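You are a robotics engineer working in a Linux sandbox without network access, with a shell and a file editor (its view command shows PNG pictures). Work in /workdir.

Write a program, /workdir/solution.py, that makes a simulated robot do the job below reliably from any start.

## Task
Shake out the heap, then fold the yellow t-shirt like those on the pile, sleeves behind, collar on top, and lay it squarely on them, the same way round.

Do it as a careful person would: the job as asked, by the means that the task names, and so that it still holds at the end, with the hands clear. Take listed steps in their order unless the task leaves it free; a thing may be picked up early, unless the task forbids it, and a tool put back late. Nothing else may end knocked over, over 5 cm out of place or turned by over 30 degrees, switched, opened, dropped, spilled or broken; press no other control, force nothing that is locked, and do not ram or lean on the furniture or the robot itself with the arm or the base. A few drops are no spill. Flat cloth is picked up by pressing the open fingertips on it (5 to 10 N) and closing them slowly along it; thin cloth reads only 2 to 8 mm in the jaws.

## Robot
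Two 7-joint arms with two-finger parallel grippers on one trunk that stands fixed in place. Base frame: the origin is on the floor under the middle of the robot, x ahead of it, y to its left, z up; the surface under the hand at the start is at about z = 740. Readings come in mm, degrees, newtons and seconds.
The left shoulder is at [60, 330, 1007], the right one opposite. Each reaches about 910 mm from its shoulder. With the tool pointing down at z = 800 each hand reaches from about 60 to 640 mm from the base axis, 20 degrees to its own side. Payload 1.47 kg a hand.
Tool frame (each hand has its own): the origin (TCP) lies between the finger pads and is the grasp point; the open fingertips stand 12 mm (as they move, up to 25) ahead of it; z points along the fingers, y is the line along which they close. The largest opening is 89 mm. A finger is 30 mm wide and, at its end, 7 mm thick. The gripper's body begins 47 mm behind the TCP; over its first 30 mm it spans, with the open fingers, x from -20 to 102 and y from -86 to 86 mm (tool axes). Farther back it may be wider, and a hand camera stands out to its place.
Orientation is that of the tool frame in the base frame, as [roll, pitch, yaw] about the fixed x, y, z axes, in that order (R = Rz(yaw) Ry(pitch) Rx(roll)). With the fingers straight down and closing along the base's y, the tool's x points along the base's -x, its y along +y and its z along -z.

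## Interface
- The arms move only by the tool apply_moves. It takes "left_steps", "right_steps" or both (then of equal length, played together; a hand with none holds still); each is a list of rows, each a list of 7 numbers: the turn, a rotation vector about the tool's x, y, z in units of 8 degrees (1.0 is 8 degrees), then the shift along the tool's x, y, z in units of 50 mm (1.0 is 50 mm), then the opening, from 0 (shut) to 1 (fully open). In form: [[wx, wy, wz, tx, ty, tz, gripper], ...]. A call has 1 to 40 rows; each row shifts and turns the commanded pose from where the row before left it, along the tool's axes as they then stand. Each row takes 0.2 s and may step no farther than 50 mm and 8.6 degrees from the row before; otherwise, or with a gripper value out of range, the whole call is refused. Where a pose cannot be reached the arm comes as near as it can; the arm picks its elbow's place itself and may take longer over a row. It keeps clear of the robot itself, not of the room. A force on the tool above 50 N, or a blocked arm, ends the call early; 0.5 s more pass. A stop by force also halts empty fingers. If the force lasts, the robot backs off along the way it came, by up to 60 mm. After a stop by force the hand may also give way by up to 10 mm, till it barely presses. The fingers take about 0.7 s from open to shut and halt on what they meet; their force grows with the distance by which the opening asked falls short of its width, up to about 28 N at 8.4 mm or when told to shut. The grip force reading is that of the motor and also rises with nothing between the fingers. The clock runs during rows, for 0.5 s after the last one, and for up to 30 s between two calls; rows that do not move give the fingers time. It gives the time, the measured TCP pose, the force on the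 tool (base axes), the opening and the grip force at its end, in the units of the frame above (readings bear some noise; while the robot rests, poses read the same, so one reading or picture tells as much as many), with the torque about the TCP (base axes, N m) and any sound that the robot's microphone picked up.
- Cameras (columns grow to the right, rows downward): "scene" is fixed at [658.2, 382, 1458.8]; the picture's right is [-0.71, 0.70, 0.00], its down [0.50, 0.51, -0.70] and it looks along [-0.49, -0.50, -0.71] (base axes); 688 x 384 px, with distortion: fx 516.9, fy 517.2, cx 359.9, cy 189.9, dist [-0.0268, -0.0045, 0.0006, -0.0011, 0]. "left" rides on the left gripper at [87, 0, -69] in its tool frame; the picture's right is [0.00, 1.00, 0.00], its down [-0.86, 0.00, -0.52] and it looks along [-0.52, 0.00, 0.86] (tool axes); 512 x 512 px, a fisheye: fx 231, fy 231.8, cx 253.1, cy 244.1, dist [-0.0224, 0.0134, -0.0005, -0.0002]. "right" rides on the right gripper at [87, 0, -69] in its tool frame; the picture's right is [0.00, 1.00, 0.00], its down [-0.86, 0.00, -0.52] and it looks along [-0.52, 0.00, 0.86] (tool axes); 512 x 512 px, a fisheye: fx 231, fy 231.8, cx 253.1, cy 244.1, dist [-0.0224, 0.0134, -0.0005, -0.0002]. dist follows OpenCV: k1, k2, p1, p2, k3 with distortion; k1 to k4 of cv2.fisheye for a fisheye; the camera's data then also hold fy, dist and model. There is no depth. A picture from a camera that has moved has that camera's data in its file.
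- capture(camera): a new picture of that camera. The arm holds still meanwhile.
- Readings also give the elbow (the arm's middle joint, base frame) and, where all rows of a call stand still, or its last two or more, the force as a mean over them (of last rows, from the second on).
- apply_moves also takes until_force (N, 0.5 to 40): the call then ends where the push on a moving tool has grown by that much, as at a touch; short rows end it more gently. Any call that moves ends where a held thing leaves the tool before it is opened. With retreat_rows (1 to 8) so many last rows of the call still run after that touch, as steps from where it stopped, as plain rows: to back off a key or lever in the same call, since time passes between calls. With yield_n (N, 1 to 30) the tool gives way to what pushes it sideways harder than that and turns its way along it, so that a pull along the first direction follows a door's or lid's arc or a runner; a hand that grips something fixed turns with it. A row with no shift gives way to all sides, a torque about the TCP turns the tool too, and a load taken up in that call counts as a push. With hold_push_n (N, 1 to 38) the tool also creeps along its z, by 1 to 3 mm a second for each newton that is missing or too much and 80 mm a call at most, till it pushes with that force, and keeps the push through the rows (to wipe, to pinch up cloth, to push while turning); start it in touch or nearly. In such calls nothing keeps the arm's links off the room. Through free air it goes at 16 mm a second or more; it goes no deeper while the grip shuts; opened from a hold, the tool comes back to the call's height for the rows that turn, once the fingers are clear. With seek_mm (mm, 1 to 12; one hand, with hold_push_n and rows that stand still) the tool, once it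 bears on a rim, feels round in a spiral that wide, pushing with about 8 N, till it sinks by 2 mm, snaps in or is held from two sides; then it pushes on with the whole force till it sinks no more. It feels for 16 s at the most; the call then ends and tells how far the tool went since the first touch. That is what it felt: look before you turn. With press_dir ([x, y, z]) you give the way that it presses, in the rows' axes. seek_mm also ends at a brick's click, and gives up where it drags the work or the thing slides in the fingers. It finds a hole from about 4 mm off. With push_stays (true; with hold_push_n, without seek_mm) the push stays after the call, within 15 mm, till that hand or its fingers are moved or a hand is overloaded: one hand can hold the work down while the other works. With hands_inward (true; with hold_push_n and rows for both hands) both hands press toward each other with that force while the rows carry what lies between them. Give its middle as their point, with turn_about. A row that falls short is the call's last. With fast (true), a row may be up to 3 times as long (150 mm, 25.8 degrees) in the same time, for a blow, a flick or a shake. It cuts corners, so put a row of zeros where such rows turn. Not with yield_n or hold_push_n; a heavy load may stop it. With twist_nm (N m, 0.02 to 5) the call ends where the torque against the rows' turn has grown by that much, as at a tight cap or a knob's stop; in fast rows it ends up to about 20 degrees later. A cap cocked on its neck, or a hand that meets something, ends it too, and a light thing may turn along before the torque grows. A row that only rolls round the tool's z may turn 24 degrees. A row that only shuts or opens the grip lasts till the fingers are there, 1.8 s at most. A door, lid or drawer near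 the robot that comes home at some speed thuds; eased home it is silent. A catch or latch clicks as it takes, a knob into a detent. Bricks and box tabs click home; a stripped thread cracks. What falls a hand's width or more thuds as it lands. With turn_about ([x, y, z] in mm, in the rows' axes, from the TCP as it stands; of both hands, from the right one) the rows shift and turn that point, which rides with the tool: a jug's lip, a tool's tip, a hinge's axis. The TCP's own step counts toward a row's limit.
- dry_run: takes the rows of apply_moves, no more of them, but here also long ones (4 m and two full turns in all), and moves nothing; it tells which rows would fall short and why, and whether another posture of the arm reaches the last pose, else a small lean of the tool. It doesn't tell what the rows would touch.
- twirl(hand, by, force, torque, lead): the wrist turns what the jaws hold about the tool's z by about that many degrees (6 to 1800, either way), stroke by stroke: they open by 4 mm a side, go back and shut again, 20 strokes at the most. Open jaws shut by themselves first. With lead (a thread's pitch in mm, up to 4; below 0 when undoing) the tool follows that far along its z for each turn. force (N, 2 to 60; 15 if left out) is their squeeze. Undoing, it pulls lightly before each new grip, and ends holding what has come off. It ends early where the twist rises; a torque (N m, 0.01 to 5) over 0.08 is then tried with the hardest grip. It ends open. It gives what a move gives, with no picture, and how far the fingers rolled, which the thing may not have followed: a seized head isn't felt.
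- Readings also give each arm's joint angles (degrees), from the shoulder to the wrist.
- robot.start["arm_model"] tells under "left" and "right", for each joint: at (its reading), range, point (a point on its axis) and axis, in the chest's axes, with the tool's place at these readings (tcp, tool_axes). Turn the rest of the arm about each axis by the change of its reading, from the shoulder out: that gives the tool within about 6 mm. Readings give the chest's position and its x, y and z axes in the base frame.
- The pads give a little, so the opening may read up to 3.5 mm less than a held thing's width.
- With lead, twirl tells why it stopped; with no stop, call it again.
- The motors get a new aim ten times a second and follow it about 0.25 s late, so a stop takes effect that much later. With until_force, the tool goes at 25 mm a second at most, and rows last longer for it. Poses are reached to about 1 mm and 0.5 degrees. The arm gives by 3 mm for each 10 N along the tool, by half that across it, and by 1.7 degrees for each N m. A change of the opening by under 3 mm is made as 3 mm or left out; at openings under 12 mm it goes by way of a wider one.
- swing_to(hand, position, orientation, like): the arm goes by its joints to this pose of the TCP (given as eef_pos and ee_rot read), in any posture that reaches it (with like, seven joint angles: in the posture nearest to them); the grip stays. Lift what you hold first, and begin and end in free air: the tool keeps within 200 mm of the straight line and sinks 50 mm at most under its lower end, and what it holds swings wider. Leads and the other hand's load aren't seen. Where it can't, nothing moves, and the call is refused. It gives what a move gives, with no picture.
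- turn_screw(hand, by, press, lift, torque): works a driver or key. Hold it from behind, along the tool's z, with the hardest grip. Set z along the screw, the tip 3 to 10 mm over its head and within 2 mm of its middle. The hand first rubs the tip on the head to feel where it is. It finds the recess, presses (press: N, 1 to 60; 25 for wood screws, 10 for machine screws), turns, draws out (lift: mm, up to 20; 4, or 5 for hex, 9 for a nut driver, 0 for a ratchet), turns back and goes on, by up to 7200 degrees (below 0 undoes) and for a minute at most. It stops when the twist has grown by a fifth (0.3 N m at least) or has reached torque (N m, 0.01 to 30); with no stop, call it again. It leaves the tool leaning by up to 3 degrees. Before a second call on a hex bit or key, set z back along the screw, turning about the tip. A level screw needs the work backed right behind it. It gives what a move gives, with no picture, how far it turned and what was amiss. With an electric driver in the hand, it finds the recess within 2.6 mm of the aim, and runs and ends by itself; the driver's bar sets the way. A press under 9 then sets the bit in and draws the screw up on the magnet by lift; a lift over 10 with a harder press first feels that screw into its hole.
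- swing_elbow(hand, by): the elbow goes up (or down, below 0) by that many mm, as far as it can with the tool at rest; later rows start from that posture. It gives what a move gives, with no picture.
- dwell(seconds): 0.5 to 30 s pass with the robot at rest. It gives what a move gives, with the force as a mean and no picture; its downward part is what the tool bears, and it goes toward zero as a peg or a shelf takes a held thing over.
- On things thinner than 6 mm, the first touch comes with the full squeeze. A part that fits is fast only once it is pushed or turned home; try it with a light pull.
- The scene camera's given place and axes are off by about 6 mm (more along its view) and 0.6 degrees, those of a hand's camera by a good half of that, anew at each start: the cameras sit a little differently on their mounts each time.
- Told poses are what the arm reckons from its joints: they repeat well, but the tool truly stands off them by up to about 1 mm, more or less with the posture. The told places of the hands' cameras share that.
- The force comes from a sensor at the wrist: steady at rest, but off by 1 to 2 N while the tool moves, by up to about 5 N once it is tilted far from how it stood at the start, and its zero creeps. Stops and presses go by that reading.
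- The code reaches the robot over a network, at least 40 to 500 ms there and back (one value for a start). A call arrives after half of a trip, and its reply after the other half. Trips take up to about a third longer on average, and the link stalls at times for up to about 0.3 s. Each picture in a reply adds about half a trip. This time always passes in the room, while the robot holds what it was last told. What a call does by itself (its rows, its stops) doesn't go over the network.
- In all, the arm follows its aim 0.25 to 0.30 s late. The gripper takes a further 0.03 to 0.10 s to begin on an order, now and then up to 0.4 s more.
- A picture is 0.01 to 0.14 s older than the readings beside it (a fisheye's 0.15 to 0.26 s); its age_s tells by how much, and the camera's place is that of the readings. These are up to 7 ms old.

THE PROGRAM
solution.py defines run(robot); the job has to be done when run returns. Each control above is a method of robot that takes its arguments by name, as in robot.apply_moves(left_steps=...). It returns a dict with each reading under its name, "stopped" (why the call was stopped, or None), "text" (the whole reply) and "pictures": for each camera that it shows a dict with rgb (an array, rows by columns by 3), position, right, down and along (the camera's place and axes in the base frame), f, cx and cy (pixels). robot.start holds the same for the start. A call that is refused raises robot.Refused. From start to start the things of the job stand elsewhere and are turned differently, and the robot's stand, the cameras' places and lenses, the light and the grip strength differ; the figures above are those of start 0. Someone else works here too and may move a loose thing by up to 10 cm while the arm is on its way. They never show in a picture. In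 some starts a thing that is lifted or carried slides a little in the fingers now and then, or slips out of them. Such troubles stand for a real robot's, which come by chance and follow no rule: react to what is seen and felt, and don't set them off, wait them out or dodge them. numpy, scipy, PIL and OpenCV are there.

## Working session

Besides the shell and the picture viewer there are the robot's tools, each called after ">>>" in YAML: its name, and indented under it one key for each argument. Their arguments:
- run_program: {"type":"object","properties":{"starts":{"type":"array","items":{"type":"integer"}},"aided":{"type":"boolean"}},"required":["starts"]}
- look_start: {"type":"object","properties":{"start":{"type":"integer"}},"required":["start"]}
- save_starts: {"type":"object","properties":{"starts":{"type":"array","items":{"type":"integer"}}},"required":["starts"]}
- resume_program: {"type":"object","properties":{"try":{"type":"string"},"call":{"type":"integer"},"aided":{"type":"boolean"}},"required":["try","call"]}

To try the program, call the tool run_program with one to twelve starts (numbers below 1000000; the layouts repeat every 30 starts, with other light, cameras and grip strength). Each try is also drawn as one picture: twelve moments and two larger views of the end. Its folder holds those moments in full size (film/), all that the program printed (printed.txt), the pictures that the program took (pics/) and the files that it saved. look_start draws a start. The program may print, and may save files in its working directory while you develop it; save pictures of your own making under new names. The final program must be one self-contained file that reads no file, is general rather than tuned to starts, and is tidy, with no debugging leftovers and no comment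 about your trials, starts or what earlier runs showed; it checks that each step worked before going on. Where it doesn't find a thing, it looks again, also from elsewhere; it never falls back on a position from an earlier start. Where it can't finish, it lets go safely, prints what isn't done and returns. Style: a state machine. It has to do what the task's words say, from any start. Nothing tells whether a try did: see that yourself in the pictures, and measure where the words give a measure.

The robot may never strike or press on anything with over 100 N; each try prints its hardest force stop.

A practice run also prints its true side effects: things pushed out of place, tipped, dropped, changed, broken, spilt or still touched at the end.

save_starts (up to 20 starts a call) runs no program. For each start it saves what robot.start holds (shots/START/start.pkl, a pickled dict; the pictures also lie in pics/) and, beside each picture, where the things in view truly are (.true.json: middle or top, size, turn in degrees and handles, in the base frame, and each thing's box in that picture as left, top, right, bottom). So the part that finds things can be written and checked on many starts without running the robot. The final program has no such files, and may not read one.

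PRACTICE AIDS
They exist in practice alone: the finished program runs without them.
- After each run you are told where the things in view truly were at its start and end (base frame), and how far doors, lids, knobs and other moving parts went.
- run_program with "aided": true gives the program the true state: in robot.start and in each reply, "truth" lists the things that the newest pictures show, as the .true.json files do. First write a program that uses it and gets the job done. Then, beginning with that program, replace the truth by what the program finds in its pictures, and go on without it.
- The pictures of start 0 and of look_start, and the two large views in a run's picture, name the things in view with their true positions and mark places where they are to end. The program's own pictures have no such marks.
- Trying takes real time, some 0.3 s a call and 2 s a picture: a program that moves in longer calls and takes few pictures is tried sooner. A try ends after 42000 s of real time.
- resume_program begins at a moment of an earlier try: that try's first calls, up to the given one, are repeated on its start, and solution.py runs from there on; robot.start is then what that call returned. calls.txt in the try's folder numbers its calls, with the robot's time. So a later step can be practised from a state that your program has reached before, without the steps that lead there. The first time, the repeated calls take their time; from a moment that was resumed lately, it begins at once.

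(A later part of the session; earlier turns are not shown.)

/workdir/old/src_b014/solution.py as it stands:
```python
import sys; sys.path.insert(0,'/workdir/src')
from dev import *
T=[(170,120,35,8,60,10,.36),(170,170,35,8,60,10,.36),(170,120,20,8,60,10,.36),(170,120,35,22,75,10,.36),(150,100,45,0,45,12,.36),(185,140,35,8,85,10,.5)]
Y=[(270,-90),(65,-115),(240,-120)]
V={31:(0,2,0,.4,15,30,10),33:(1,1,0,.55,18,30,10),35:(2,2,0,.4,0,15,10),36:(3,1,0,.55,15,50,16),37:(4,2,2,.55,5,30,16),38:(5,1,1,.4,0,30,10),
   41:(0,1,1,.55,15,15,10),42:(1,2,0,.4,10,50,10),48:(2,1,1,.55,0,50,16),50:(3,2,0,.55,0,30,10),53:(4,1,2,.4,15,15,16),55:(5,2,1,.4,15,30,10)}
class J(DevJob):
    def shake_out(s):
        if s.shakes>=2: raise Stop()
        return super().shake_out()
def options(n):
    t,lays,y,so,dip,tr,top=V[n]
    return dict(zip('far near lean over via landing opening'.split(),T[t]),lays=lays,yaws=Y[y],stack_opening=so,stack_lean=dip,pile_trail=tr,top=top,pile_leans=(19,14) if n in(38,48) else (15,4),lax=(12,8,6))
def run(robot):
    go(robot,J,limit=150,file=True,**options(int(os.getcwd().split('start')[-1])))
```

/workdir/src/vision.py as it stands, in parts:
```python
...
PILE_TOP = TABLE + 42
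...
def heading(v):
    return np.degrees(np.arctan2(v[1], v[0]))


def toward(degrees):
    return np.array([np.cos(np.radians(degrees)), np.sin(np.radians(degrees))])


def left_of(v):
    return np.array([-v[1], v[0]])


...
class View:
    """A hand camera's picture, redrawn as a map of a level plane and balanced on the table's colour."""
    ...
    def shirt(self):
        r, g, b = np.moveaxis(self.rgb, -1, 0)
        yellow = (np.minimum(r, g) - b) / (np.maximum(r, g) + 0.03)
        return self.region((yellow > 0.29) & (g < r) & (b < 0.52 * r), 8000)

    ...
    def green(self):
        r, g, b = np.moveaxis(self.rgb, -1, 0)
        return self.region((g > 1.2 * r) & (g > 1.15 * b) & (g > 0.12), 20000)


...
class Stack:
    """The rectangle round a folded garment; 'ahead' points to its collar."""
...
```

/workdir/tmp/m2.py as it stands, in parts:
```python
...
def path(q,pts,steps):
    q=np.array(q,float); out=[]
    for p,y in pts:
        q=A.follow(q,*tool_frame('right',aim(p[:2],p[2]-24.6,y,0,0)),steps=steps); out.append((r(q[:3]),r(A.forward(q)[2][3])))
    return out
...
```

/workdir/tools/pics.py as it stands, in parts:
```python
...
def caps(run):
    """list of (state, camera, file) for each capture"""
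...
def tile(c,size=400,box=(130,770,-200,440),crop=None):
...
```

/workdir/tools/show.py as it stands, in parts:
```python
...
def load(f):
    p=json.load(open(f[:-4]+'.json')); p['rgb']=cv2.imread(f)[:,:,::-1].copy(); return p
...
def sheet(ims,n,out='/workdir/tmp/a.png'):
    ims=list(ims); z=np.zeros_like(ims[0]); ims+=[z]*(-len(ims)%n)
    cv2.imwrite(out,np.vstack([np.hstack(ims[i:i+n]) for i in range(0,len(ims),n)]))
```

>>> run_program:
  starts: [21,25,17,10,13,2]
  aided: true

```text
start 21: the program ran to its end; ended at 39 s after 16 calls; force stops 0; side effects: none; picture: runs/016_start21/film.png
truly, at the start (base frame, mm): yellow t-shirt middle [390.0, 58.0, 772.0], its own corners (two of the hem, then the upper outer ends) [[469.0, 62.0, 741.0], [397.0, 54.0, 741.0], [341.0, 156.0, 741.0], [445.0, -19.0, 741.0]], the middle of its top edge [306.0, 80.0, 745.0], 21% lying open; red towel middle [629.0, -296.0, 765.0], its own corners [[577.0, -316.0, 744.0], [630.0, -410.0, 743.0], [625.0, -278.0, 816.0], [676.0, -129.0, 741.0]], 20% lying open; folded green t-shirt middle [393.0, -358.0, 771.0], turned -68.0 degrees; folded blue t-shirt middle [401.0, -349.0, 750.0], turned -71.0 degrees; bamboo tray middle [373.0, 487.0, 751.0], turned -90.0 degrees; stone caddy middle [625.0, 357.0, 751.0], turned -90.0 degrees
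truly, at the end (base frame, mm): yellow t-shirt middle [390.0, 58.0, 772.0], its own corners (two of the hem, then the upper outer ends) [[469.0, 62.0, 741.0], [397.0, 54.0, 741.0], [341.0, 156.0, 741.0], [445.0, -19.0, 741.0]], the middle of its top edge [306.0, 80.0, 745.0], 21% lying open; folded green t-shirt middle [393.0, -358.0, 771.0], turned -68.0 degrees; folded blue t-shirt middle [401.0, -349.0, 750.0], turned -71.0 degrees; red towel middle [629.0, -296.0, 765.0], its own corners [[577.0, -316.0, 744.0], [630.0, -410.0, 743.0], [625.0, -278.0, 816.0], [676.0, -129.0, 741.0]], 20% lying open
lat ins

start 25: the program ran to its end; ended at 40 s after 16 calls; force stops 0; side effects: none; picture: runs/016_start25/film.png
truly, at the start (base frame, mm): yellow t-shirt middle [396.0, 76.0, 772.0], its own corners (two of the hem, then the upper outer ends) [[317.0, 72.0, 741.0], [389.0, 80.0, 741.0], [445.0, -22.0, 741.0], [341.0, 153.0, 741.0]], the middle of its top edge [480.0, 54.0, 745.0], 21% lying open; folded green t-shirt middle [393.0, -301.0, 771.0], turned -58.0 degrees; folded blue t-shirt middle [398.0, -296.0, 750.0], turned -61.0 degrees; bamboo tray middle [373.0, 487.0, 751.0], turned -90.0 degrees; stone caddy middle [625.0, 357.0, 751.0], turned -90.0 degrees; green soap bar middle [578.0, 497.0, 754.0], turned -82.0 degrees
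truly, at the end (base frame, mm): yellow t-shirt middle [396.0, 76.0, 772.0], its own corners (two of the hem, then the upper outer ends) [[317.0, 72.0, 741.0], [389.0, 80.0, 741.0], [445.0, -22.0, 741.0], [341.0, 153.0, 741.0]], the middle of its top edge [480.0, 54.0, 745.0], 21% lying open; folded green t-shirt middle [393.0, -301.0, 771.0], turned -58.0 degrees; folded blue t-shirt middle [398.0, -296.0, 750.0], turned -61.0 degrees; red towel middle [629.0, -296.0, 765.0], its own corners [[577.0, -316.0, 744.0], [630.0, -410.0, 743.0], [625.0, -278.0, 816.0], [676.0, -129.0, 741.0]], 20% lying open
lat ins

start 17: the program ran to its end; ended at 42 s after 16 calls; force stops 0; side effects: none; picture: runs/016_start17/film.png
truly, at the start (base frame, mm): yellow t-shirt middle [390.0, 58.0, 772.0], its own corners (two of the hem, then the upper outer ends) [[469.0, 62.0, 741.0], [397.0, 54.0, 741.0], [341.0, 156.0, 741.0], [445.0, -19.0, 741.0]], the middle of its top edge [306.0, 80.0, 745.0], 21% lying open; folded green t-shirt middle [371.0, -333.0, 771.0], turned -69.0 degrees; folded blue t-shirt middle [379.0, -325.0, 750.0], turned -71.0 degrees; bamboo tray middle [373.0, 487.0, 751.0], turned -90.0 degrees; stone caddy middle [625.0, 357.0, 751.0], turned -90.0 degrees
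truly, at the end (base frame, mm): yellow t-shirt middle [390.0, 58.0, 772.0], its own corners (two of the hem, then the upper outer ends) [[469.0, 62.0, 741.0], [397.0, 54.0, 741.0], [341.0, 156.0, 741.0], [445.0, -19.0, 741.0]], the middle of its top edge [306.0, 80.0, 745.0], 21% lying open; folded green t-shirt middle [371.0, -333.0, 771.0], turned -69.0 degrees; folded blue t-shirt middle [379.0, -325.0, 750.0], turned -71.0 degrees; red towel middle [629.0, -296.0, 765.0], its own corners [[577.0, -316.0, 744.0], [630.0, -410.0, 743.0], [625.0, -278.0, 816.0], [676.0, -129.0, 741.0]], 20% lying open
lat ins

start 10: the program ran to its end; ended at 39 s after 16 calls; force stops 0; side effects: none; picture: runs/016_start10/film.png
truly, at the start (base frame, mm): yellow t-shirt middle [390.0, 58.0, 772.0], its own corners (two of the hem, then the upper outer ends) [[469.0, 63.0, 741.0], [397.0, 54.0, 741.0], [341.0, 156.0, 741.0], [445.0, -19.0, 741.0]], the middle of its top edge [306.0, 80.0, 745.0], 21% lying open; red towel middle [630.0, -296.0, 765.0], its own corners [[577.0, -316.0, 744.0], [630.0, -410.0, 743.0], [625.0, -278.0, 816.0], [676.0, -128.0, 741.0]], 20% lying open; folded green t-shirt middle [361.0, -394.0, 771.0], turned -93.0 degrees; folded blue t-shirt middle [371.0, -393.0, 750.0], turned -95.0 degrees
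truly, at the end (base frame, mm): yellow t-shirt middle [390.0, 58.0, 772.0], its own corners (two of the hem, then the upper outer ends) [[469.0, 63.0, 741.0], [397.0, 54.0, 741.0], [341.0, 156.0, 741.0], [445.0, -19.0, 741.0]], the middle of its top edge [306.0, 80.0, 745.0], 21% lying open; folded green t-shirt middle [361.0, -394.0, 771.0], turned -93.0 degrees; folded blue t-shirt middle [371.0, -393.0, 750.0], turned -95.0 degrees; red towel middle [630.0, -296.0, 765.0], its own corners [[577.0, -316.0, 744.0], [630.0, -410.0, 743.0], [625.0, -278.0, 816.0], [676.0, -128.0, 741.0]], 20% lying open
lat ins

start 13: the program ran to its end; ended at 34 s after 15 calls; force stops 0; side effects: none; picture: runs/016_start13/film.png
truly, at the start (base frame, mm): yellow t-shirt middle [390.0, 58.0, 772.0], its own corners (two of the hem, then the upper outer ends) [[469.0, 63.0, 741.0], [397.0, 54.0, 741.0], [341.0, 156.0, 741.0], [445.0, -19.0, 741.0]], the middle of its top edge [306.0, 80.0, 745.0], 21% lying open; folded green t-shirt middle [397.0, -242.0, 771.0], turned -120.0 degrees; folded blue t-shirt middle [405.0, -239.0, 750.0], turned -122.0 degrees; red towel middle [630.0, -296.0, 765.0], its own corners [[577.0, -316.0, 744.0], [630.0, -410.0, 743.0], [625.0, -278.0, 816.0], [676.0, -128.0, 741.0]], 20% lying open; bamboo tray middle [373.0, 487.0, 751.0], turned -90.0 degrees; stone caddy middle [624.0, 357.0, 751.0], turned -90.0 degrees
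truly, at the end (base frame, mm): yellow t-shirt middle [390.0, 58.0, 772.0], its own corners (two of the hem, then the upper outer ends) [[469.0, 63.0, 741.0], [397.0, 54.0, 741.0], [341.0, 156.0, 741.0], [445.0, -19.0, 741.0]], the middle of its top edge [306.0, 80.0, 745.0], 21% lying open; folded green t-shirt middle [397.0, -242.0, 771.0], turned -120.0 degrees; folded blue t-shirt middle [405.0, -239.0, 750.0], turned -122.0 degrees; red towel middle [630.0, -296.0, 765.0], its own corners [[577.0, -316.0, 744.0], [630.0, -410.0, 743.0], [625.0, -278.0, 816.0], [676.0, -128.0, 741.0]], 20% lying open
lat ins

start 2: the program ran to its end; ended at 46 s after 18 calls; force stops 0; side effects: none; picture: runs/016_start2/film.png
truly, at the start (base frame, mm): yellow t-shirt middle [390.0, 58.0, 772.0], its own corners (two of the hem, then the upper outer ends) [[469.0, 62.0, 741.0], [397.0, 54.0, 741.0], [341.0, 156.0, 741.0], [445.0, -19.0, 741.0]], the middle of its top edge [306.0, 80.0, 745.0], 21% lying open; red towel middle [629.0, -296.0, 765.0], its own corners [[577.0, -316.0, 744.0], [630.0, -410.0, 743.0], [625.0, -278.0, 816.0], [676.0, -129.0, 741.0]], 20% lying open; folded green t-shirt middle [371.0, -393.0, 771.0], turned -84.0 degrees; folded blue t-shirt middle [383.0, -385.0, 750.0], turned -87.0 degrees; stone caddy middle [625.0, 357.0, 751.0], turned -90.0 degrees; bamboo tray middle [373.0, 487.0, 751.0], turned -90.0 degrees
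truly, at the end (base frame, mm): yellow t-shirt middle [390.0, 58.0, 772.0], its own corners (two of the hem, then the upper outer ends) [[469.0, 62.0, 741.0], [397.0, 54.0, 741.0], [341.0, 156.0, 741.0], [445.0, -19.0, 741.0]], the middle of its top edge [306.0, 80.0, 745.0], 21% lying open; folded green t-shirt middle [371.0, -393.0, 771.0], turned -84.0 degrees; folded blue t-shirt middle [383.0, -385.0, 750.0], turned -87.0 degrees; red towel middle [629.0, -296.0, 765.0], its own corners [[577.0, -316.0, 744.0], [630.0, -410.0, 743.0], [625.0, -278.0, 816.0], [676.0, -129.0, 741.0]], 20% lying open
lat ins
```

```bash
cd /workdir; for n in 21 25 17 10 13 2; do echo "### $n"; grep -E -B1 "^CAL|SHUT" runs/016_start$n/log.txt | grep -v "^--" | cut -c1-150 | grep -E "CAL|SHUT"; grep -E "stopped" runs/016_start$n/log.txt | cut -c1-120;  grep -A40 -m1 LJ runs/016_start$n/log.txt | grep -v "TXT  \[\]" | cut -c1-170 | head -12; done
```

```text
### 21
CAL 0 0 0 span [0, 163] model [16, 127, 58]
CAL 0 0 0.8 span [0, 164] model [16, 128, 59]
5 ap29 t=13.2 l[430,166,1024] F[0,0,0] g0.0|r[430,3,1025] F[0,0,0] g0.0 e[117,-288,1296] j[20,4,23] m[-37,124,58] stoppe
8 ap29 t=18.9 l[430,167,1025] F[0,0,0] g70.9|r[429,4,1025] F[0,0,0] g71.2 e[119,-287,1296] j[20,4,23] m[-37,124,58] stop
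   LJ [44, 31, 9, 75, 3, 49, 163] [193, 189, 1233]
   LJ [44, 31, 9, 75, 3, 49, 163] [193, 189, 1233]
   MARGIN [16, 17, -15]   (15, 'left', [69, 41, 4, 88, -7, 34, 190])
12 ap15 t=30.4 l[277,-326,826] F[-1,-1,0] g0.0|r[335,-462,825] F[0,0,0] g0.0 e[5,-322,1300] j[-16,-21,-8] m[16,17,-15]  
   LJ [92, 44, -25, 88, 25, 36, 171] [74, 92, 1186]
   MARGIN [19, 12, 2]   (3, 'left', [94, 43, -26, 87, 24, 38, 173])
13 ap3 t=32.9 l[265,-331,840] F[0,0,0] g26.8|r[324,-466,839] F[0,0,0] g26.8 e[-20,-315,1293] j[-17,-26,-10] m[19,12,2]  
   LJ [94, 43, -26, 87, 24, 38, 172] [68, 95, 1189]
== inspect
   MARGIN [31, 25, 4]   (1, 'left', [95, 36, -28, 93, 23, 38, 171])
   MARGIN [31, 25, 4]   (1, 'left', [95, 36, -28, 93, 23, 38, 171])
14 ap7 t=35.8 l[390,110,1159] F[0,0,0] g32.8|r[420,-200,1124] F[0,0,0] g32.8 e[8,-275,1295] j[-24,-22,34] m[31,25,4]  
### 25
CAL 15 0 0 span [0, 120] model [3, 135, 54]
CAL 15 0 0.8 span [0, 126] model [6, 134, 53]
5 ap29 t=13.9 l[430,151,1024] F[0,0,0] g0.0|r[430,24,1023] F[0,0,0] g0.0 e[131,-280,1292] j[20,7,25] m[-38,129,53] stopp
8 ap29 t=20.0 l[430,155,1023] F[0,0,0] g71.2|r[430,23,1025] F[0,0,0] g71.2 e[130,-281,1292] j[20,7,25] m[-38,129,53] sto
   LJ [35, 15, 16, 98, 0, 40, 172] [155, 247, 1277]
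   LJ [35, 15, 16, 98, 0, 40, 172] [155, 247, 1277]
   MARGIN [15, 52, -28]   (15, 'left', [61, 39, 13, 89, -15, 44, 203])
12 ap15 t=30.9 l[278,-290,828] F[0,0,0] g0.0|r[356,-413,826] F[0,0,0] g0.0 e[25,-329,1303] j[-10,-17,-6] m[15,52,-28]  
   LJ [101, 46, -39, 88, 33, 49, 175] [48, 90, 1182]
   MARGIN [15, 45, -2]   (3, 'left', [102, 45, -40, 86, 32, 51, 177])
13 ap3 t=32.7 l[268,-296,842] F[0,0,0] g26.8|r[346,-420,840] F[0,0,0] g26.8 e[3,-325,1299] j[-11,-21,-7] m[15,45,-2]  
   LJ [104, 47, -44, 86, 36, 52, 175] [35, 89, 1180]
== inspect
   MARGIN [21, 59, 1]   (1, 'left', [107, 41, -46, 92, 34, 52, 174])
   MARGIN [21, 59, 1]   (1, 'left', [107, 41, -46, 92, 34, 52, 174])
14 ap8 t=35.7 l[391,110,1160] F[0,0,0] g32.8|r[421,-201,1125] F[0,0,0] g32.8 e[10,-272,1295] j[-26,-22,35] m[21,59,1]  
### 17
CAL 30 0 0 span [1, 86] model [-6, 143, 49]
CAL 20 20 0 span [-1, 131] model [-6, 183, 51]
5 ap29 t=14.8 l[430,141,1022] F[0,-1,2] g0.0|r[429,43,1024] F[0,0,0] g0.0 e[143,-272,1287] j[22,10,26] m[-39,133,48] sto
8 ap29 t=21.6 l[430,158,1022] F[0,0,0] g0.0|r[431,28,1023] F[0,-1,0] g0.0 e[184,-233,1259] j[29,23,28] m[-24,166,51] sto
   LJ [39, 23, 15, 87, 1, 44, 164] [178, 217, 1256]
   LJ [39, 23, 15, 87, 1, 44, 164] [178, 217, 1256]
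   MARGIN [16, 33, -19]   (15, 'left', [65, 39, 11, 90, -12, 41, 194])
12 ap15 t=33.2 l[254,-302,826] F[0,0,0] g0.0|r[312,-439,825] F[0,0,1] g0.0 e[-18,-318,1294] j[-15,-25,-9] m[16,33,-19]  
   LJ [90, 40, -21, 90, 19, 42, 175] [78, 103, 1199]
   MARGIN [16, 23, -2]   (3, 'left', [92, 39, -22, 89, 18, 43, 177])
13 ap3 t=35.3 l[243,-306,840] F[0,0,0] g26.8|r[302,-444,840] F[0,0,0] g26.8 e[-24,-318,1292] j[-15,-26,-11] m[16,23,-2]  
   LJ [94, 40, -25, 89, 21, 44, 175] [66, 104, 1201]
== inspect
   MARGIN [32, 33, 1]   (1, 'left', [95, 34, -27, 95, 19, 44, 174])
   MARGIN [32, 33, 1]   (1, 'left', [95, 34, -27, 95, 19, 44, 174])
14 ap7 t=38.9 l[390,110,1160] F[0,0,0] g32.9|r[420,-200,1124] F[0,0,0] g32.9 e[9,-274,1295] j[-25,-22,34] m[32,33,1]  
### 10
CAL 35 20 0 span [0, 112] model [-8, 187, 47]
CAL 35 10 0.3 span [0, 91] model [-8, 160, 47]
5 ap29 t=14.8 l[430,155,1020] F[0,0,0] g0.0|r[430,38,1022] F[0,0,0] g0.0 e[195,-228,1252] j[28,26,32] m[-24,171,47] stop
8 ap29 t=22.0 l[430,144,1021] F[1,0,0] g26.7|r[430,44,1025] F[0,0,0] g26.7 e[173,-255,1272] j[22,18,33] m[-37,148,47] st
   LJ [44, 47, 14, 54, 15, 48, 132] [231, 148, 1169]
   LJ [44, 47, 14, 54, 15, 48, 132] [231, 148, 1169]
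12 ap15 t=32.1 l[273,-315,825] F[0,0,0] g0.0|r[272,-466,828] F[0,0,0] g0.0 e[-23,-308,1292] j[-20,-27,-9] m[16,17,14]  
   LJ [67, 39, 4, 91, 6, 33, 154] [145, 121, 1201]
   MARGIN [22, 4, 14]  (3, 8, [-23, -310, 1292], [-20, -27, -10, 163, -13, 53, -109]) 
13 ap3 t=33.6 l[261,-315,839] F[0,0,0] g26.7|r[263,-467,841] F[0,0,0] g26.7 e[-24,-310,1292] j[-20,-27,-10] m[22,4,14]  
   LJ [68, 37, 4, 92, 6, 34, 156] [138, 126, 1209]
== inspect
14 ap6 t=36.2 l[389,110,1160] F[0,0,0] g30.7|r[420,-199,1126] F[0,0,0] g32.7 e[10,-278,1296] j[-22,-21,33] m[36,17,21]  
   LJ [47, -14, -11, 99, -3, 94, 36] [55, 350, 1304]
15 sw0 t=37.7 l[389,110,1160] F[0,0,0] g30.7|r[420,-200,1125] F[0,0,0] g32.7 e[17,-316,1301] j[0,-18,16]   
16 sw0 t=38.8 l[390,110,1159] F[1,0,0] g30.7|r[420,-200,1125] F[0,0,0] g32.7 e[17,-316,1301] j[0,-18,16]   
### 13
CAL 20 -10 0 span [0, 101] model [8, 124, 52]
CAL 10 0 0.8 span [0, 137] model [10, 133, 55]
5 ap29 t=13.8 l[430,144,1024] F[0,0,0] g0.0|r[430,30,1023] F[0,-1,0] g0.0 e[110,-291,1298] j[21,2,21] m[-38,119,52] stop
8 ap29 t=19.1 l[430,158,1025] F[0,0,0] g71.3|r[430,17,1024] F[0,0,0] g71.3 e[127,-282,1293] j[22,6,23] m[-37,128,55] sto
   LJ [37, 45, 10, 54, 24, 61, 97] [248, 176, 1179]
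   LJ [37, 45, 10, 54, 24, 61, 97] [248, 176, 1179]
   MARGIN [5, 81, 15] (15, 3, 9, [377, -129, 910, 38], [335, -180, 888, 26])  
12 ap15 t=28.7 l[351,-130,824] F[0,0,0] g0.0|r[285,-260,826] F[1,0,0] g0.0 e[-25,-335,1292] j[9,-26,10] m[5,81,15]  
   LJ [51, 22, 5, 114, 10, 40, 109] [157, 204, 1259]
   MARGIN [3, 80, 15] (3, 3, 9, [366, -123, 924, 38], [330, -172, 896, 26])  
13 ap3 t=30.4 l[340,-124,838] F[0,0,0] g26.9|r[275,-254,840] F[0,0,0] g26.9 e[-27,-335,1292] j[10,-27,10] m[3,80,15]  
   LJ [51, 19, 5, 117, 11, 41, 110] [147, 215, 1268]
== inspect
   MARGIN [8, 80, 23] (1, 3, 9, [369, -109, 951, 38], [340, -168, 921, 26])  
   MARGIN [8, 80, 23] (1, 3, 9, [369, -109, 951, 38], [340, -168, 921, 26])  
14 ap5 t=32.6 l[389,110,1158] F[0,0,0] g32.0|r[420,-200,1125] F[0,0,0] g32.4 e[16,-310,1301] j[-4,-18,19] m[8,80,23]  
### 2
SHUT 0.5 3.3
SHUT 0.9 5.0
SHUT 1.2 2.7
SHUT 2.2 2.7
   LJ [48, 44, 8, 55, 10, 53, 146] [218, 147, 1182]
   LJ [48, 44, 8, 55, 10, 53, 146] [218, 147, 1182]
   MARGIN [16, 11, 9]  (15, 4, [-24, -314, 1292], [-18, -27, -12, 168, -23, 37, -108]) 
14 ap15 t=38.5 l[270,-329,825] F[0,0,-1] g0.0|r[290,-476,827] F[1,0,0] g0.0 e[-27,-311,1291] j[-19,-27,-11] m[16,11,9]  
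   LJ [70, 40, 2, 92, 5, 29, 166] [136, 116, 1199]
   MARGIN [22, 3, 8]  (3, 4, [-26, -315, 1292], [-17, -27, -13, 164, -19, 47, -113]) 
15 ap3 t=40.3 l[259,-331,840] F[0,0,-1] g26.9|r[281,-479,842] F[0,0,0] g26.9 e[-29,-314,1291] j[-17,-27,-13] m[22,3,8]  
   LJ [74, 38, -1, 92, 8, 30, 165] [123, 118, 1206]
== inspect
16 ap7 t=43.0 l[390,110,1159] F[0,0,0] g32.6|r[420,-200,1125] F[0,0,0] g32.6 e[10,-284,1297] j[-20,-21,31] m[38,17,12]  
   LJ [53, -14, -16, 99, -4, 95, 38] [60, 355, 1304]
17 sw0 t=44.2 l[390,110,1159] F[0,0,0] g32.6|r[420,-200,1124] F[0,0,0] g32.6 e[16,-317,1301] j[1,-18,15]   
```

```bash
cd /workdir; python - <<'E'
import re,glob
for run in sorted(glob.glob('runs/01[45]_start*')):
    t=open(run+'/log.txt').read()
    if '== fold_sides' not in t: continue
    pre=t[:t.index('== fold_sides')]; s=t[t.index('== fold_sides'):]; s=s[:s.index('== stack')] if '== stack' in s else s
    f0=re.findall(r'fit (\d+) area (\d+) (\[.*?\]) .* True (\[\[.*\]\]) folds',pre)[-1]
    print(run[-11:],f0[0],f0[1],f0[2],f0[3].replace(', ',''),re.findall(r'crease (.*)',s)[0],*[x.replace(', ',',') for x in re.findall(r'folds (.*)',s)],*re.findall(r'box \S+ \S+ (.*)',s)[-1:])
E
```

```text
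014_start31 818 1387 [675, 40, 85] [[80104][501010]] 1 [93, 93] [([85,81],2),([196,149],20)] [([88,96],3),([86,87],2)] -4 [428, 185] fill 96
014_start33 1015 1313 [658, 83, 88] [[1051010][201010]] 1 [93, 93] [([80,66],4),([168,164],35)] [([85,62],2),([106,107],4)] -2 [431, 191] fill 92
014_start35 948 1392 [674, 110, 91] [[701010][1001010]] 1 [93, 93] [([90,89],2),([225,135],32)] [([93,93],2),([103,84],3)] -2 [427, 196] fill 94
014_start36 665 1294 [661, 91, 90] [[00510][531010]] 1 [93, 93] [([104,107],22),([212,139],33)] [([108,154],15),([79,61],6)] -1 [426, 234] fill 85
014_start37 704 1432 [685, 84, 89] [[80100][82100]] 1 [93, 93] [([78,71],3),([215,141],24)] [([88,82],2),([82,80],2)] -1 [434, 176] fill 95
014_start38 734 1303 [662, 86, 92] [[50910][421010]] 1 [93, 93] [([108,69],4),([189,150],32)] [([108,76],4),([105,82],7)] -2 [427, 216] fill 85
014_start41 657 1362 [647, 65, 89] [[90910][201010]] 1 [93, 93] [([88,88],5),([174,159],26)] [([76,84],4),([103,98],4)] -3 [432, 191] fill 95
014_start42 1037 1370 [668, 77, 87] [[80109][601010]] 1 [93, 93] [([89,80],3),([199,148],28)] [([88,96],2),([95,72],4)] -5 [438, 189] fill 93
014_start48 782 1343 [640, 81, 92] [[801010][201010]] 1 [93, 93] [([79,87],4),([172,160],26)] [([69,76],2),([105,116],3)] 1 [434, 192] fill 94
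014_start50 583 1389 [684, 70, 89] [[60100][60101]] 1 [93, 93] [([87,79],4),([203,146],19)] [([89,96],3),([87,85],3)] -1 [441, 186] fill 96
014_start55 846 1441 [682, 81, 90] [[70102][1010101]] 1 [93, 93] [([98,73],3),([239,130],44)] [([106,85],2),([84,83],2)] -2 [438, 192] fill 93
015_start31 1014 1387 [671, 40, 86] [[801010][1021010]] 1 [90, 90] [([90,75],2),([235,132],41)] [([99,59],3),([75,106],5)] -5 [427, 180] fill 94
015_start33 700 1403 [676, 82, 88] [[80101][70101]] 1 [90, 90] [([85,73],2),([202,145],25)] [([81,79],2),([94,86],3)] -1 [437, 181] fill 94
015_start35 881 1407 [662, 78, 87] [[1010101][60109]] 1 [90, 90] [([87,87],2),([196,149],25)] [([90,98],2),([92,79],3)] -1 [434, 190] fill 94
015_start36 803 1319 [645, 81, 88] [[70410][501010]] 1 [90, 90] [([94,72],2),([197,149],27)] [([108,89],1),([58,69],9)] -2 [421, 180] fill 90
015_start37 737 1412 [685, 97, 91] [[80100][70101]] 1 [90, 90] [([87,78],4),([199,147],17)] [([91,87],4),([93,81],3)] 2 [435, 191] fill 92
015_start40 762 1458 [679, 103, 94] [[80100][1010101]] 1 [90, 90] [([101,84],3),([239,131],41)] [([103,103],3),([81,60],3)] 1 [436, 190] fill 92
015_start41 766 1436 [677, 21, 82] [[108101][70102]] -1 [90, 90] [([244,128],45),([98,82],3)] [([89,149],2),([101,30],3)] -7 [435, 191] fill 94
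015_start44 1042 1376 [661, 67, 90] [[801010][101068]] -1 [76, 88] [([203,146],18),([63,75],3)] [([107,134],128),([52,-9],4)] -2 [425, 161] fill 91
015_start48 776 1428 [683, 69, 89] [[70101][92100]] 1 [78, 90] [([82,78],3),([222,137],36)] [([83,42],2),([67,134],5)] 0 [436, 179] fill 90
015_start50 766 1420 [680, 77, 90] [[70101][83100]] -1 [90, 90] [([192,152],20),([94,88],1)] [([100,102],3),([89,71],2)] 1 [438, 192] fill 94
015_start51 917 1438 [671, 86, 92] [[70105][1010100]] 1 [90, 90] [([98,83],3),([236,133],43)] [([98,83],4),([89,91],1)] 1 [436, 191] fill 94
015_start53 884 1367 [644, 77, 87] [[801010][501010]] 1 [90, 90] [([82,72],2),([198,146],19)] [([84,113],2),([95,49],2)] -1 [429, 181] fill 94
```

```bash
cd /workdir; python - <<'E'
import sys; sys.path.insert(0,'/workdir/tools')
from pics import *
ims=[]
for n in (48,36,40,44):
    C=[c for c in caps(f'/workdir/runs/015_start{n}') if c[1]=='left'][2:]
    row=[cv2.resize(tile(c,250,box=(150,730,-180,400)),(250,250)) for c in C[:8]]; ims+=row+[np.zeros((250,250,3),'u1')]*(8-len(row))
sheet(ims,8,'/workdir/tmp/a.png')
E
```

```text
(no output)
```

View /workdir/tmp/a.png

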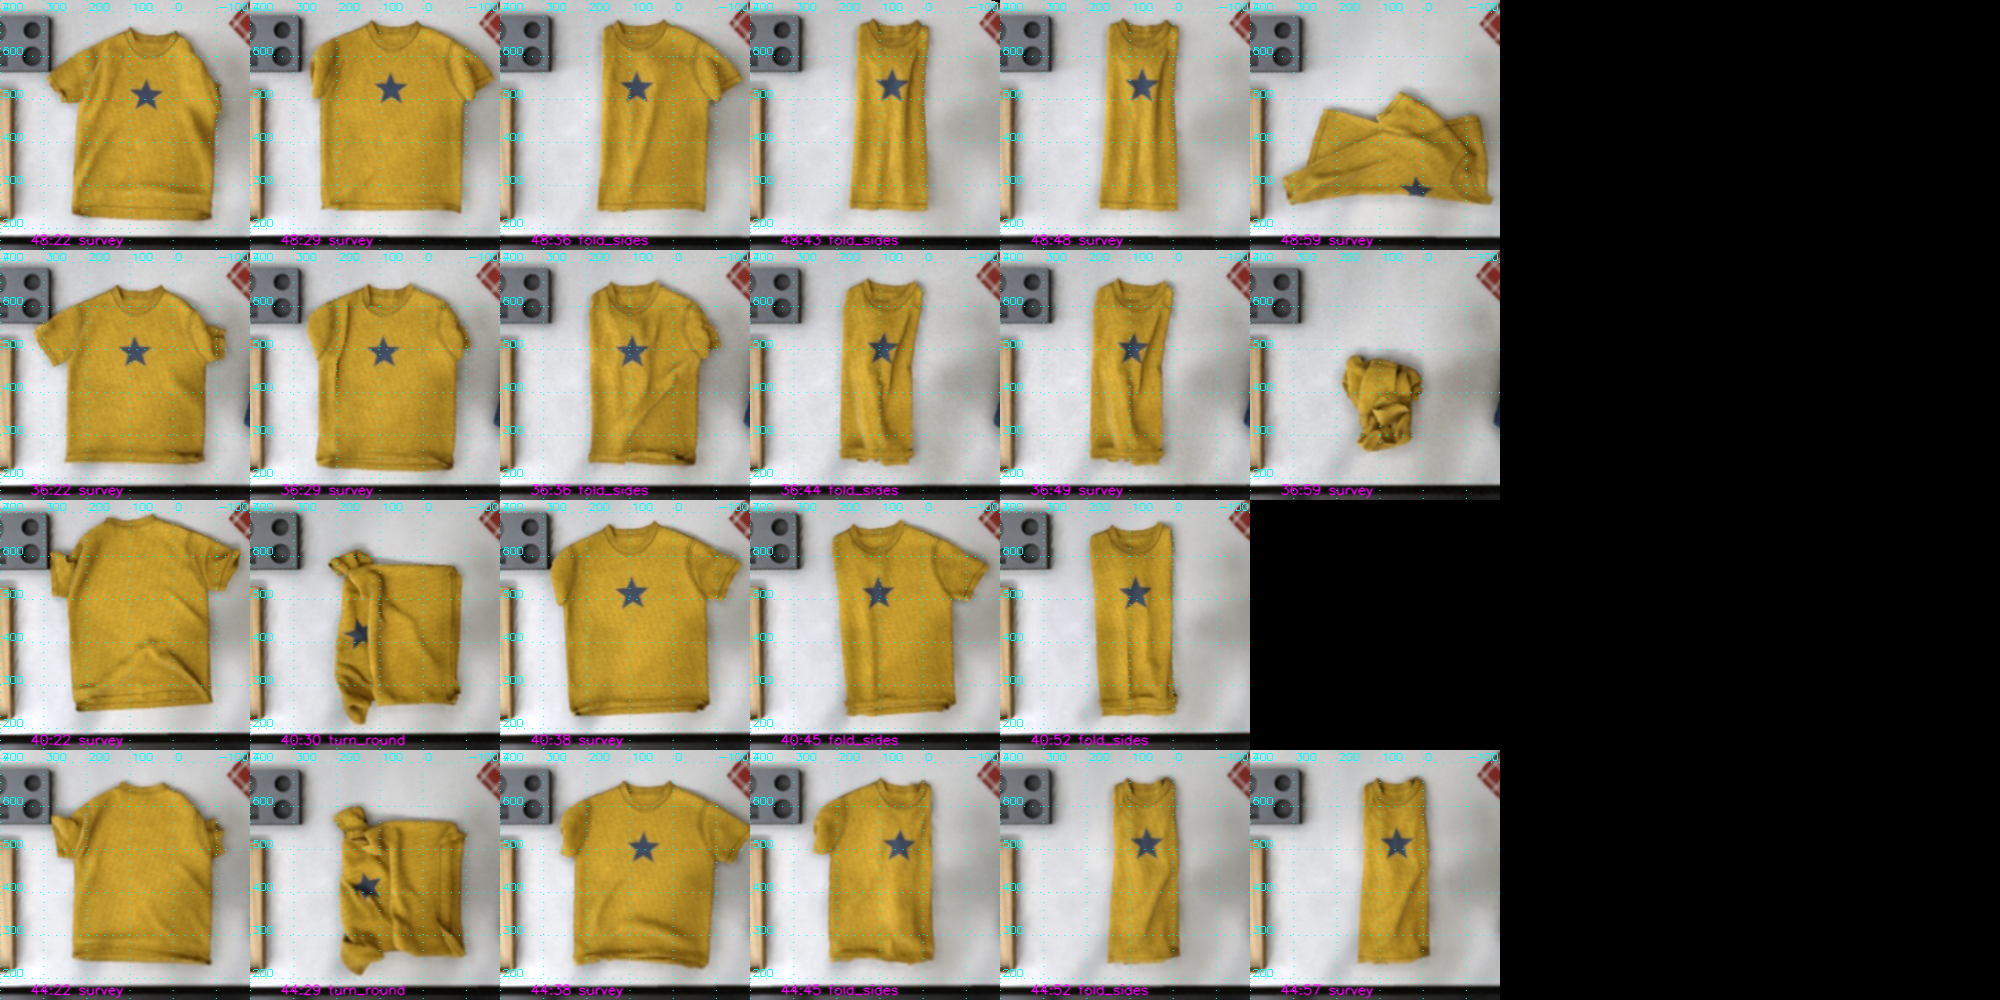

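```bash
cd /workdir; awk '/== stack/{f=1} f' runs/015_start36/log.txt | grep -v "^     T" | cut -c1-150 | sed -n 14,24p; python - <<'E'
import sys; sys.path.insert(0,'/workdir/tools')
from pics import *
for run in sorted(glob.glob('runs/015_start*')):
    t=open(run+'/log.txt').read(); m=re.findall(r'TRUTH (.*)',t)
    if not m: continue
    T=json.loads(m[-1]); y=[t for t in T if 'yellow' in t['name']][0]; g=[t for t in T if 'green' in t['name']][0]
    a=toward(g['yaw']+90); L=lambda p:(np.array(p)[...,:2]-g['centre'][:2])@np.array([a,left_of(a)]).T
    C=caps(run); i=[c for c in C if c[0]=='stack'][0]; P=Stack(View(load(i[2]),PILE_TOP-12).green())
    ins=[c for c in C if c[0]=='inspect'][0]; e=L(View(load(ins[2]),PILE_TOP+12).shirt().edge)
    print(run[-2:],np.round(L(y['corners'])).astype(int).tolist(),[int(c[2]) for c in y['corners']],'neck',np.round(L(y['neck'])),y['top_z'],'| seen',np.round(e.min(0)),np.round(e.max(0)),'| pile',np.round(L(P.centre)),round(heading(P.ahead)-heading(a),1))
print(y)
E
```

```text
50 ap8 t=123.4 l[256,176,771] F[0,0,0] g32.1|r[643,24,769] F[0,1,2] g32.1 e[315,-222,1117] j[19,59,21] m[182,102,8]  
51 ap8 t=125.7 l[268,165,768] F[-1,1,6] g0.0|r[632,28,768] F[1,0,5] g2.4 e[310,-224,1128] j[19,56,22] m[250,191,8]  
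52 ap3 t=127.0 l[262,173,768] F[0,1,4] g32.3|r[631,28,768] F[0,0,6] g2.4 e[310,-224,1128] j[19,56,22] m[260,191,8]  
53 ap8 t=129.3 l[273,163,767] F[-2,2,12] g6.4|r[631,28,768] F[0,0,6] g2.4 e[310,-224,1128] j[19,56,22] m[246,191,9]  
54 ap9 t=130.9 l[275,162,883] F[0,0,0] g0.0|r[631,28,884] F[0,0,0] g2.4 e[292,-228,1163] j[19,49,23] m[187,114,13] stopped in row 3 (left hand): the h
MISHAP the cloth slipped out of a hand
== recover
55 ap3 t=132.6 l[275,162,883] F[0,0,0] g32.1|r[631,28,884] F[0,0,0] g2.4 e[292,-228,1164] j[19,49,23] m[202,187,26]  
56 ap17 t=136.8 l[400,380,1174] F[0,0,0] g32.1|r[320,90,835] F[0,1,0] g2.4 e[160,-244,1274] j[29,17,30] m[139,153,39]  
57 ap2 t=138.2 l[400,380,1189] F[0,0,0] g20.0|r[320,90,849] F[0,0,0] g19.2 e[154,-248,1277] j[29,16,30] m[233,167,60]  
== survey
31 [[-100, 82], [-104, -86], [94, -99], [85, 116]] [796, 789, 799, 801] neck [104. -11.] 819.0 | seen [-114. -107.] [112. 117.] | pile [1. 2.] 1.6
33 [[-90, -86], [115, -89], [101, 105], [-95, 86]] [799, 794, 775, 796] neck [117.   8.] 819.0 | seen [ -95. -104.] [133. 104.] | pile [ 8. -4.] 1.4
35 [[-103, -99], [101, -113], [89, 104], [-96, 81]] [798, 788, 780, 784] neck [109.  -8.] 816.0 | seen [-105. -114.] [121. 105.] | pile [ 3. -6.] 1.1
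37 [[-95, 83], [-95, -80], [108, -84], [102, 120]] [796, 795, 797, 795] neck [114.  12.] 818.0 | seen [-90. -84.] [132. 125.] | pile [11.  4.] 1.3
41 [[-103, 74], [-98, -97], [97, -112], [78, 116]] [791, 793, 797, 772] neck [108.   9.] 817.0 | seen [-101. -118.] [129. 114.] | pile [ 7. -3.] 2.7
50 [[-103, -87], [85, -95], [78, 114], [-111, 82]] [801, 788, 797, 796] neck [97. -2.] 830.0 | seen [-112. -112.] [112. 114.] | pile [ 2. -1.] 1.7
51 [[-101, 72], [-106, -97], [89, -109], [91, 99]] [799, 795, 770, 810] neck [108. -23.] 822.0 | seen [-116. -117.] [121.  99.] | pile [ 4. -5.] 0.7
{'name': 'yellow t-shirt', 'centre': [384.0, -365.0, 796.0], 'corners': [[267.0, -330.0, 799.0], [326.0, -489.0, 795.0], [511.0, -427.0, 770.0], [435.0, -233.0, 810.0]], 'top_z': 822.0, 'own_corners': [[443.0, -256.0, 785.0], [462.0, -373.0, 785.0], [436.0, -338.0, 810.0], [460.0, -343.0, 788.0]], 'lies_open': 0.3, 'neck': [497.0, -340.0, 783.0]}
```

```bash
cd /workdir; ls; ls src tools tmp | head -150; wc -l src/*.py; cat solution.py
```

```text
old
pics
runs
shots
solution.py
src
start0
tmp
tools
src:
__pycache__
dev.py
job.py
motion.py
vision.py

tmp:
a.png
b.png
c1.py
c2.py
m1.py
m2.py
m3.py
m4.py
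m5.py
n1.py
n2.py
n3.py
n4.py
o.png
piles.json
reach.py
right_0.png
right_1.png
s.png
surveys.pkl
t1.py
t2.py
t3.py
t5.py
v1.py
v2.py
v3.py
v4.py
v5.py
w1.py

tools:
__pycache__
bot.py
geo.py
kin.py
log.py
mock.py
ov.py
pics.py
sheet.py
show.py
   79 src/dev.py
  319 src/job.py
  256 src/motion.py
  292 src/vision.py
  946 total
import sys; sys.path.insert(0,'/workdir/src')
from dev import *
N=int(os.getcwd().split('start')[-1]) if 'start' in os.getcwd() else 0
CAL={21:[(0,0,0),(0,0,.8)],25:[(15,0,0),(15,0,.8)],17:[(30,0,0),(20,20,0)],10:[(35,20,0),(35,10,.3)],13:[(20,-10,0),(10,0,.8)],2:[]}
class J(DevJob):
    def snapshot(s,camera='scene'): log('   LJ',r(s.hands.joints('left')),r(s.spy.last['left_elbow']))
    def late(s):
        s.start(); H=s.hands; c=np.array([430.,85])
        def two(span,L,R,g): return dict(left=aim(c+(0,span/2),1000,270,(0,-L),g),right=aim(c-(0,span/2),1000,-90,(0,-R),g))
        for L,R,g in CAL.get(N,[]):
            s0=185-1.7*(L-R)
            H.move(leg(**two(230,L,R,g),speed=300),leg(**two(s0,L,R,g),speed=200))
            H.move(leg(**two(s0-90,L,R,g),speed=8),until_force=1.5)
            log('CAL',L,R,g,'span',r(H.xy('left')-H.xy('right')),'model',r(H.margin(H.plan([leg(aim(),aim())]))-999))
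            H.move(leg(**two(230,L,R,g),speed=200))
        if N==2:
            for d in (0.5,0.9,1.2,2.2):
                H.move(leg(**two(230,0,0,.8))); t=s.spy.last['clock']
                H.move(leg(left=aim(H.xy('left')+(10*d,0),grip=0),rows=10)); log('SHUT',d,round(s.spy.last['clock']-t,1))
        H.move(leg(**two(230,15,0,0),speed=300))
        mv=H.move; first=[1]
        def move(*legs,**k):
            if first: first.pop(); legs=legs[1:]
            try: mv(*legs,**k)
            finally: s.snapshot(); log('   TXT',s.spy.last['text'][:0],[l for l in s.spy.last['text'].splitlines() if 'short' in l or 'reach' in l][:2])
        H.move=move
        return s.carry(c,toward(0),141)
    def inspect(s): s.withdraw()
def run(robot):
    go(robot,J,limit=165,file=True,state='late',lax=999,wall=85,top=20,fails=-1)
```

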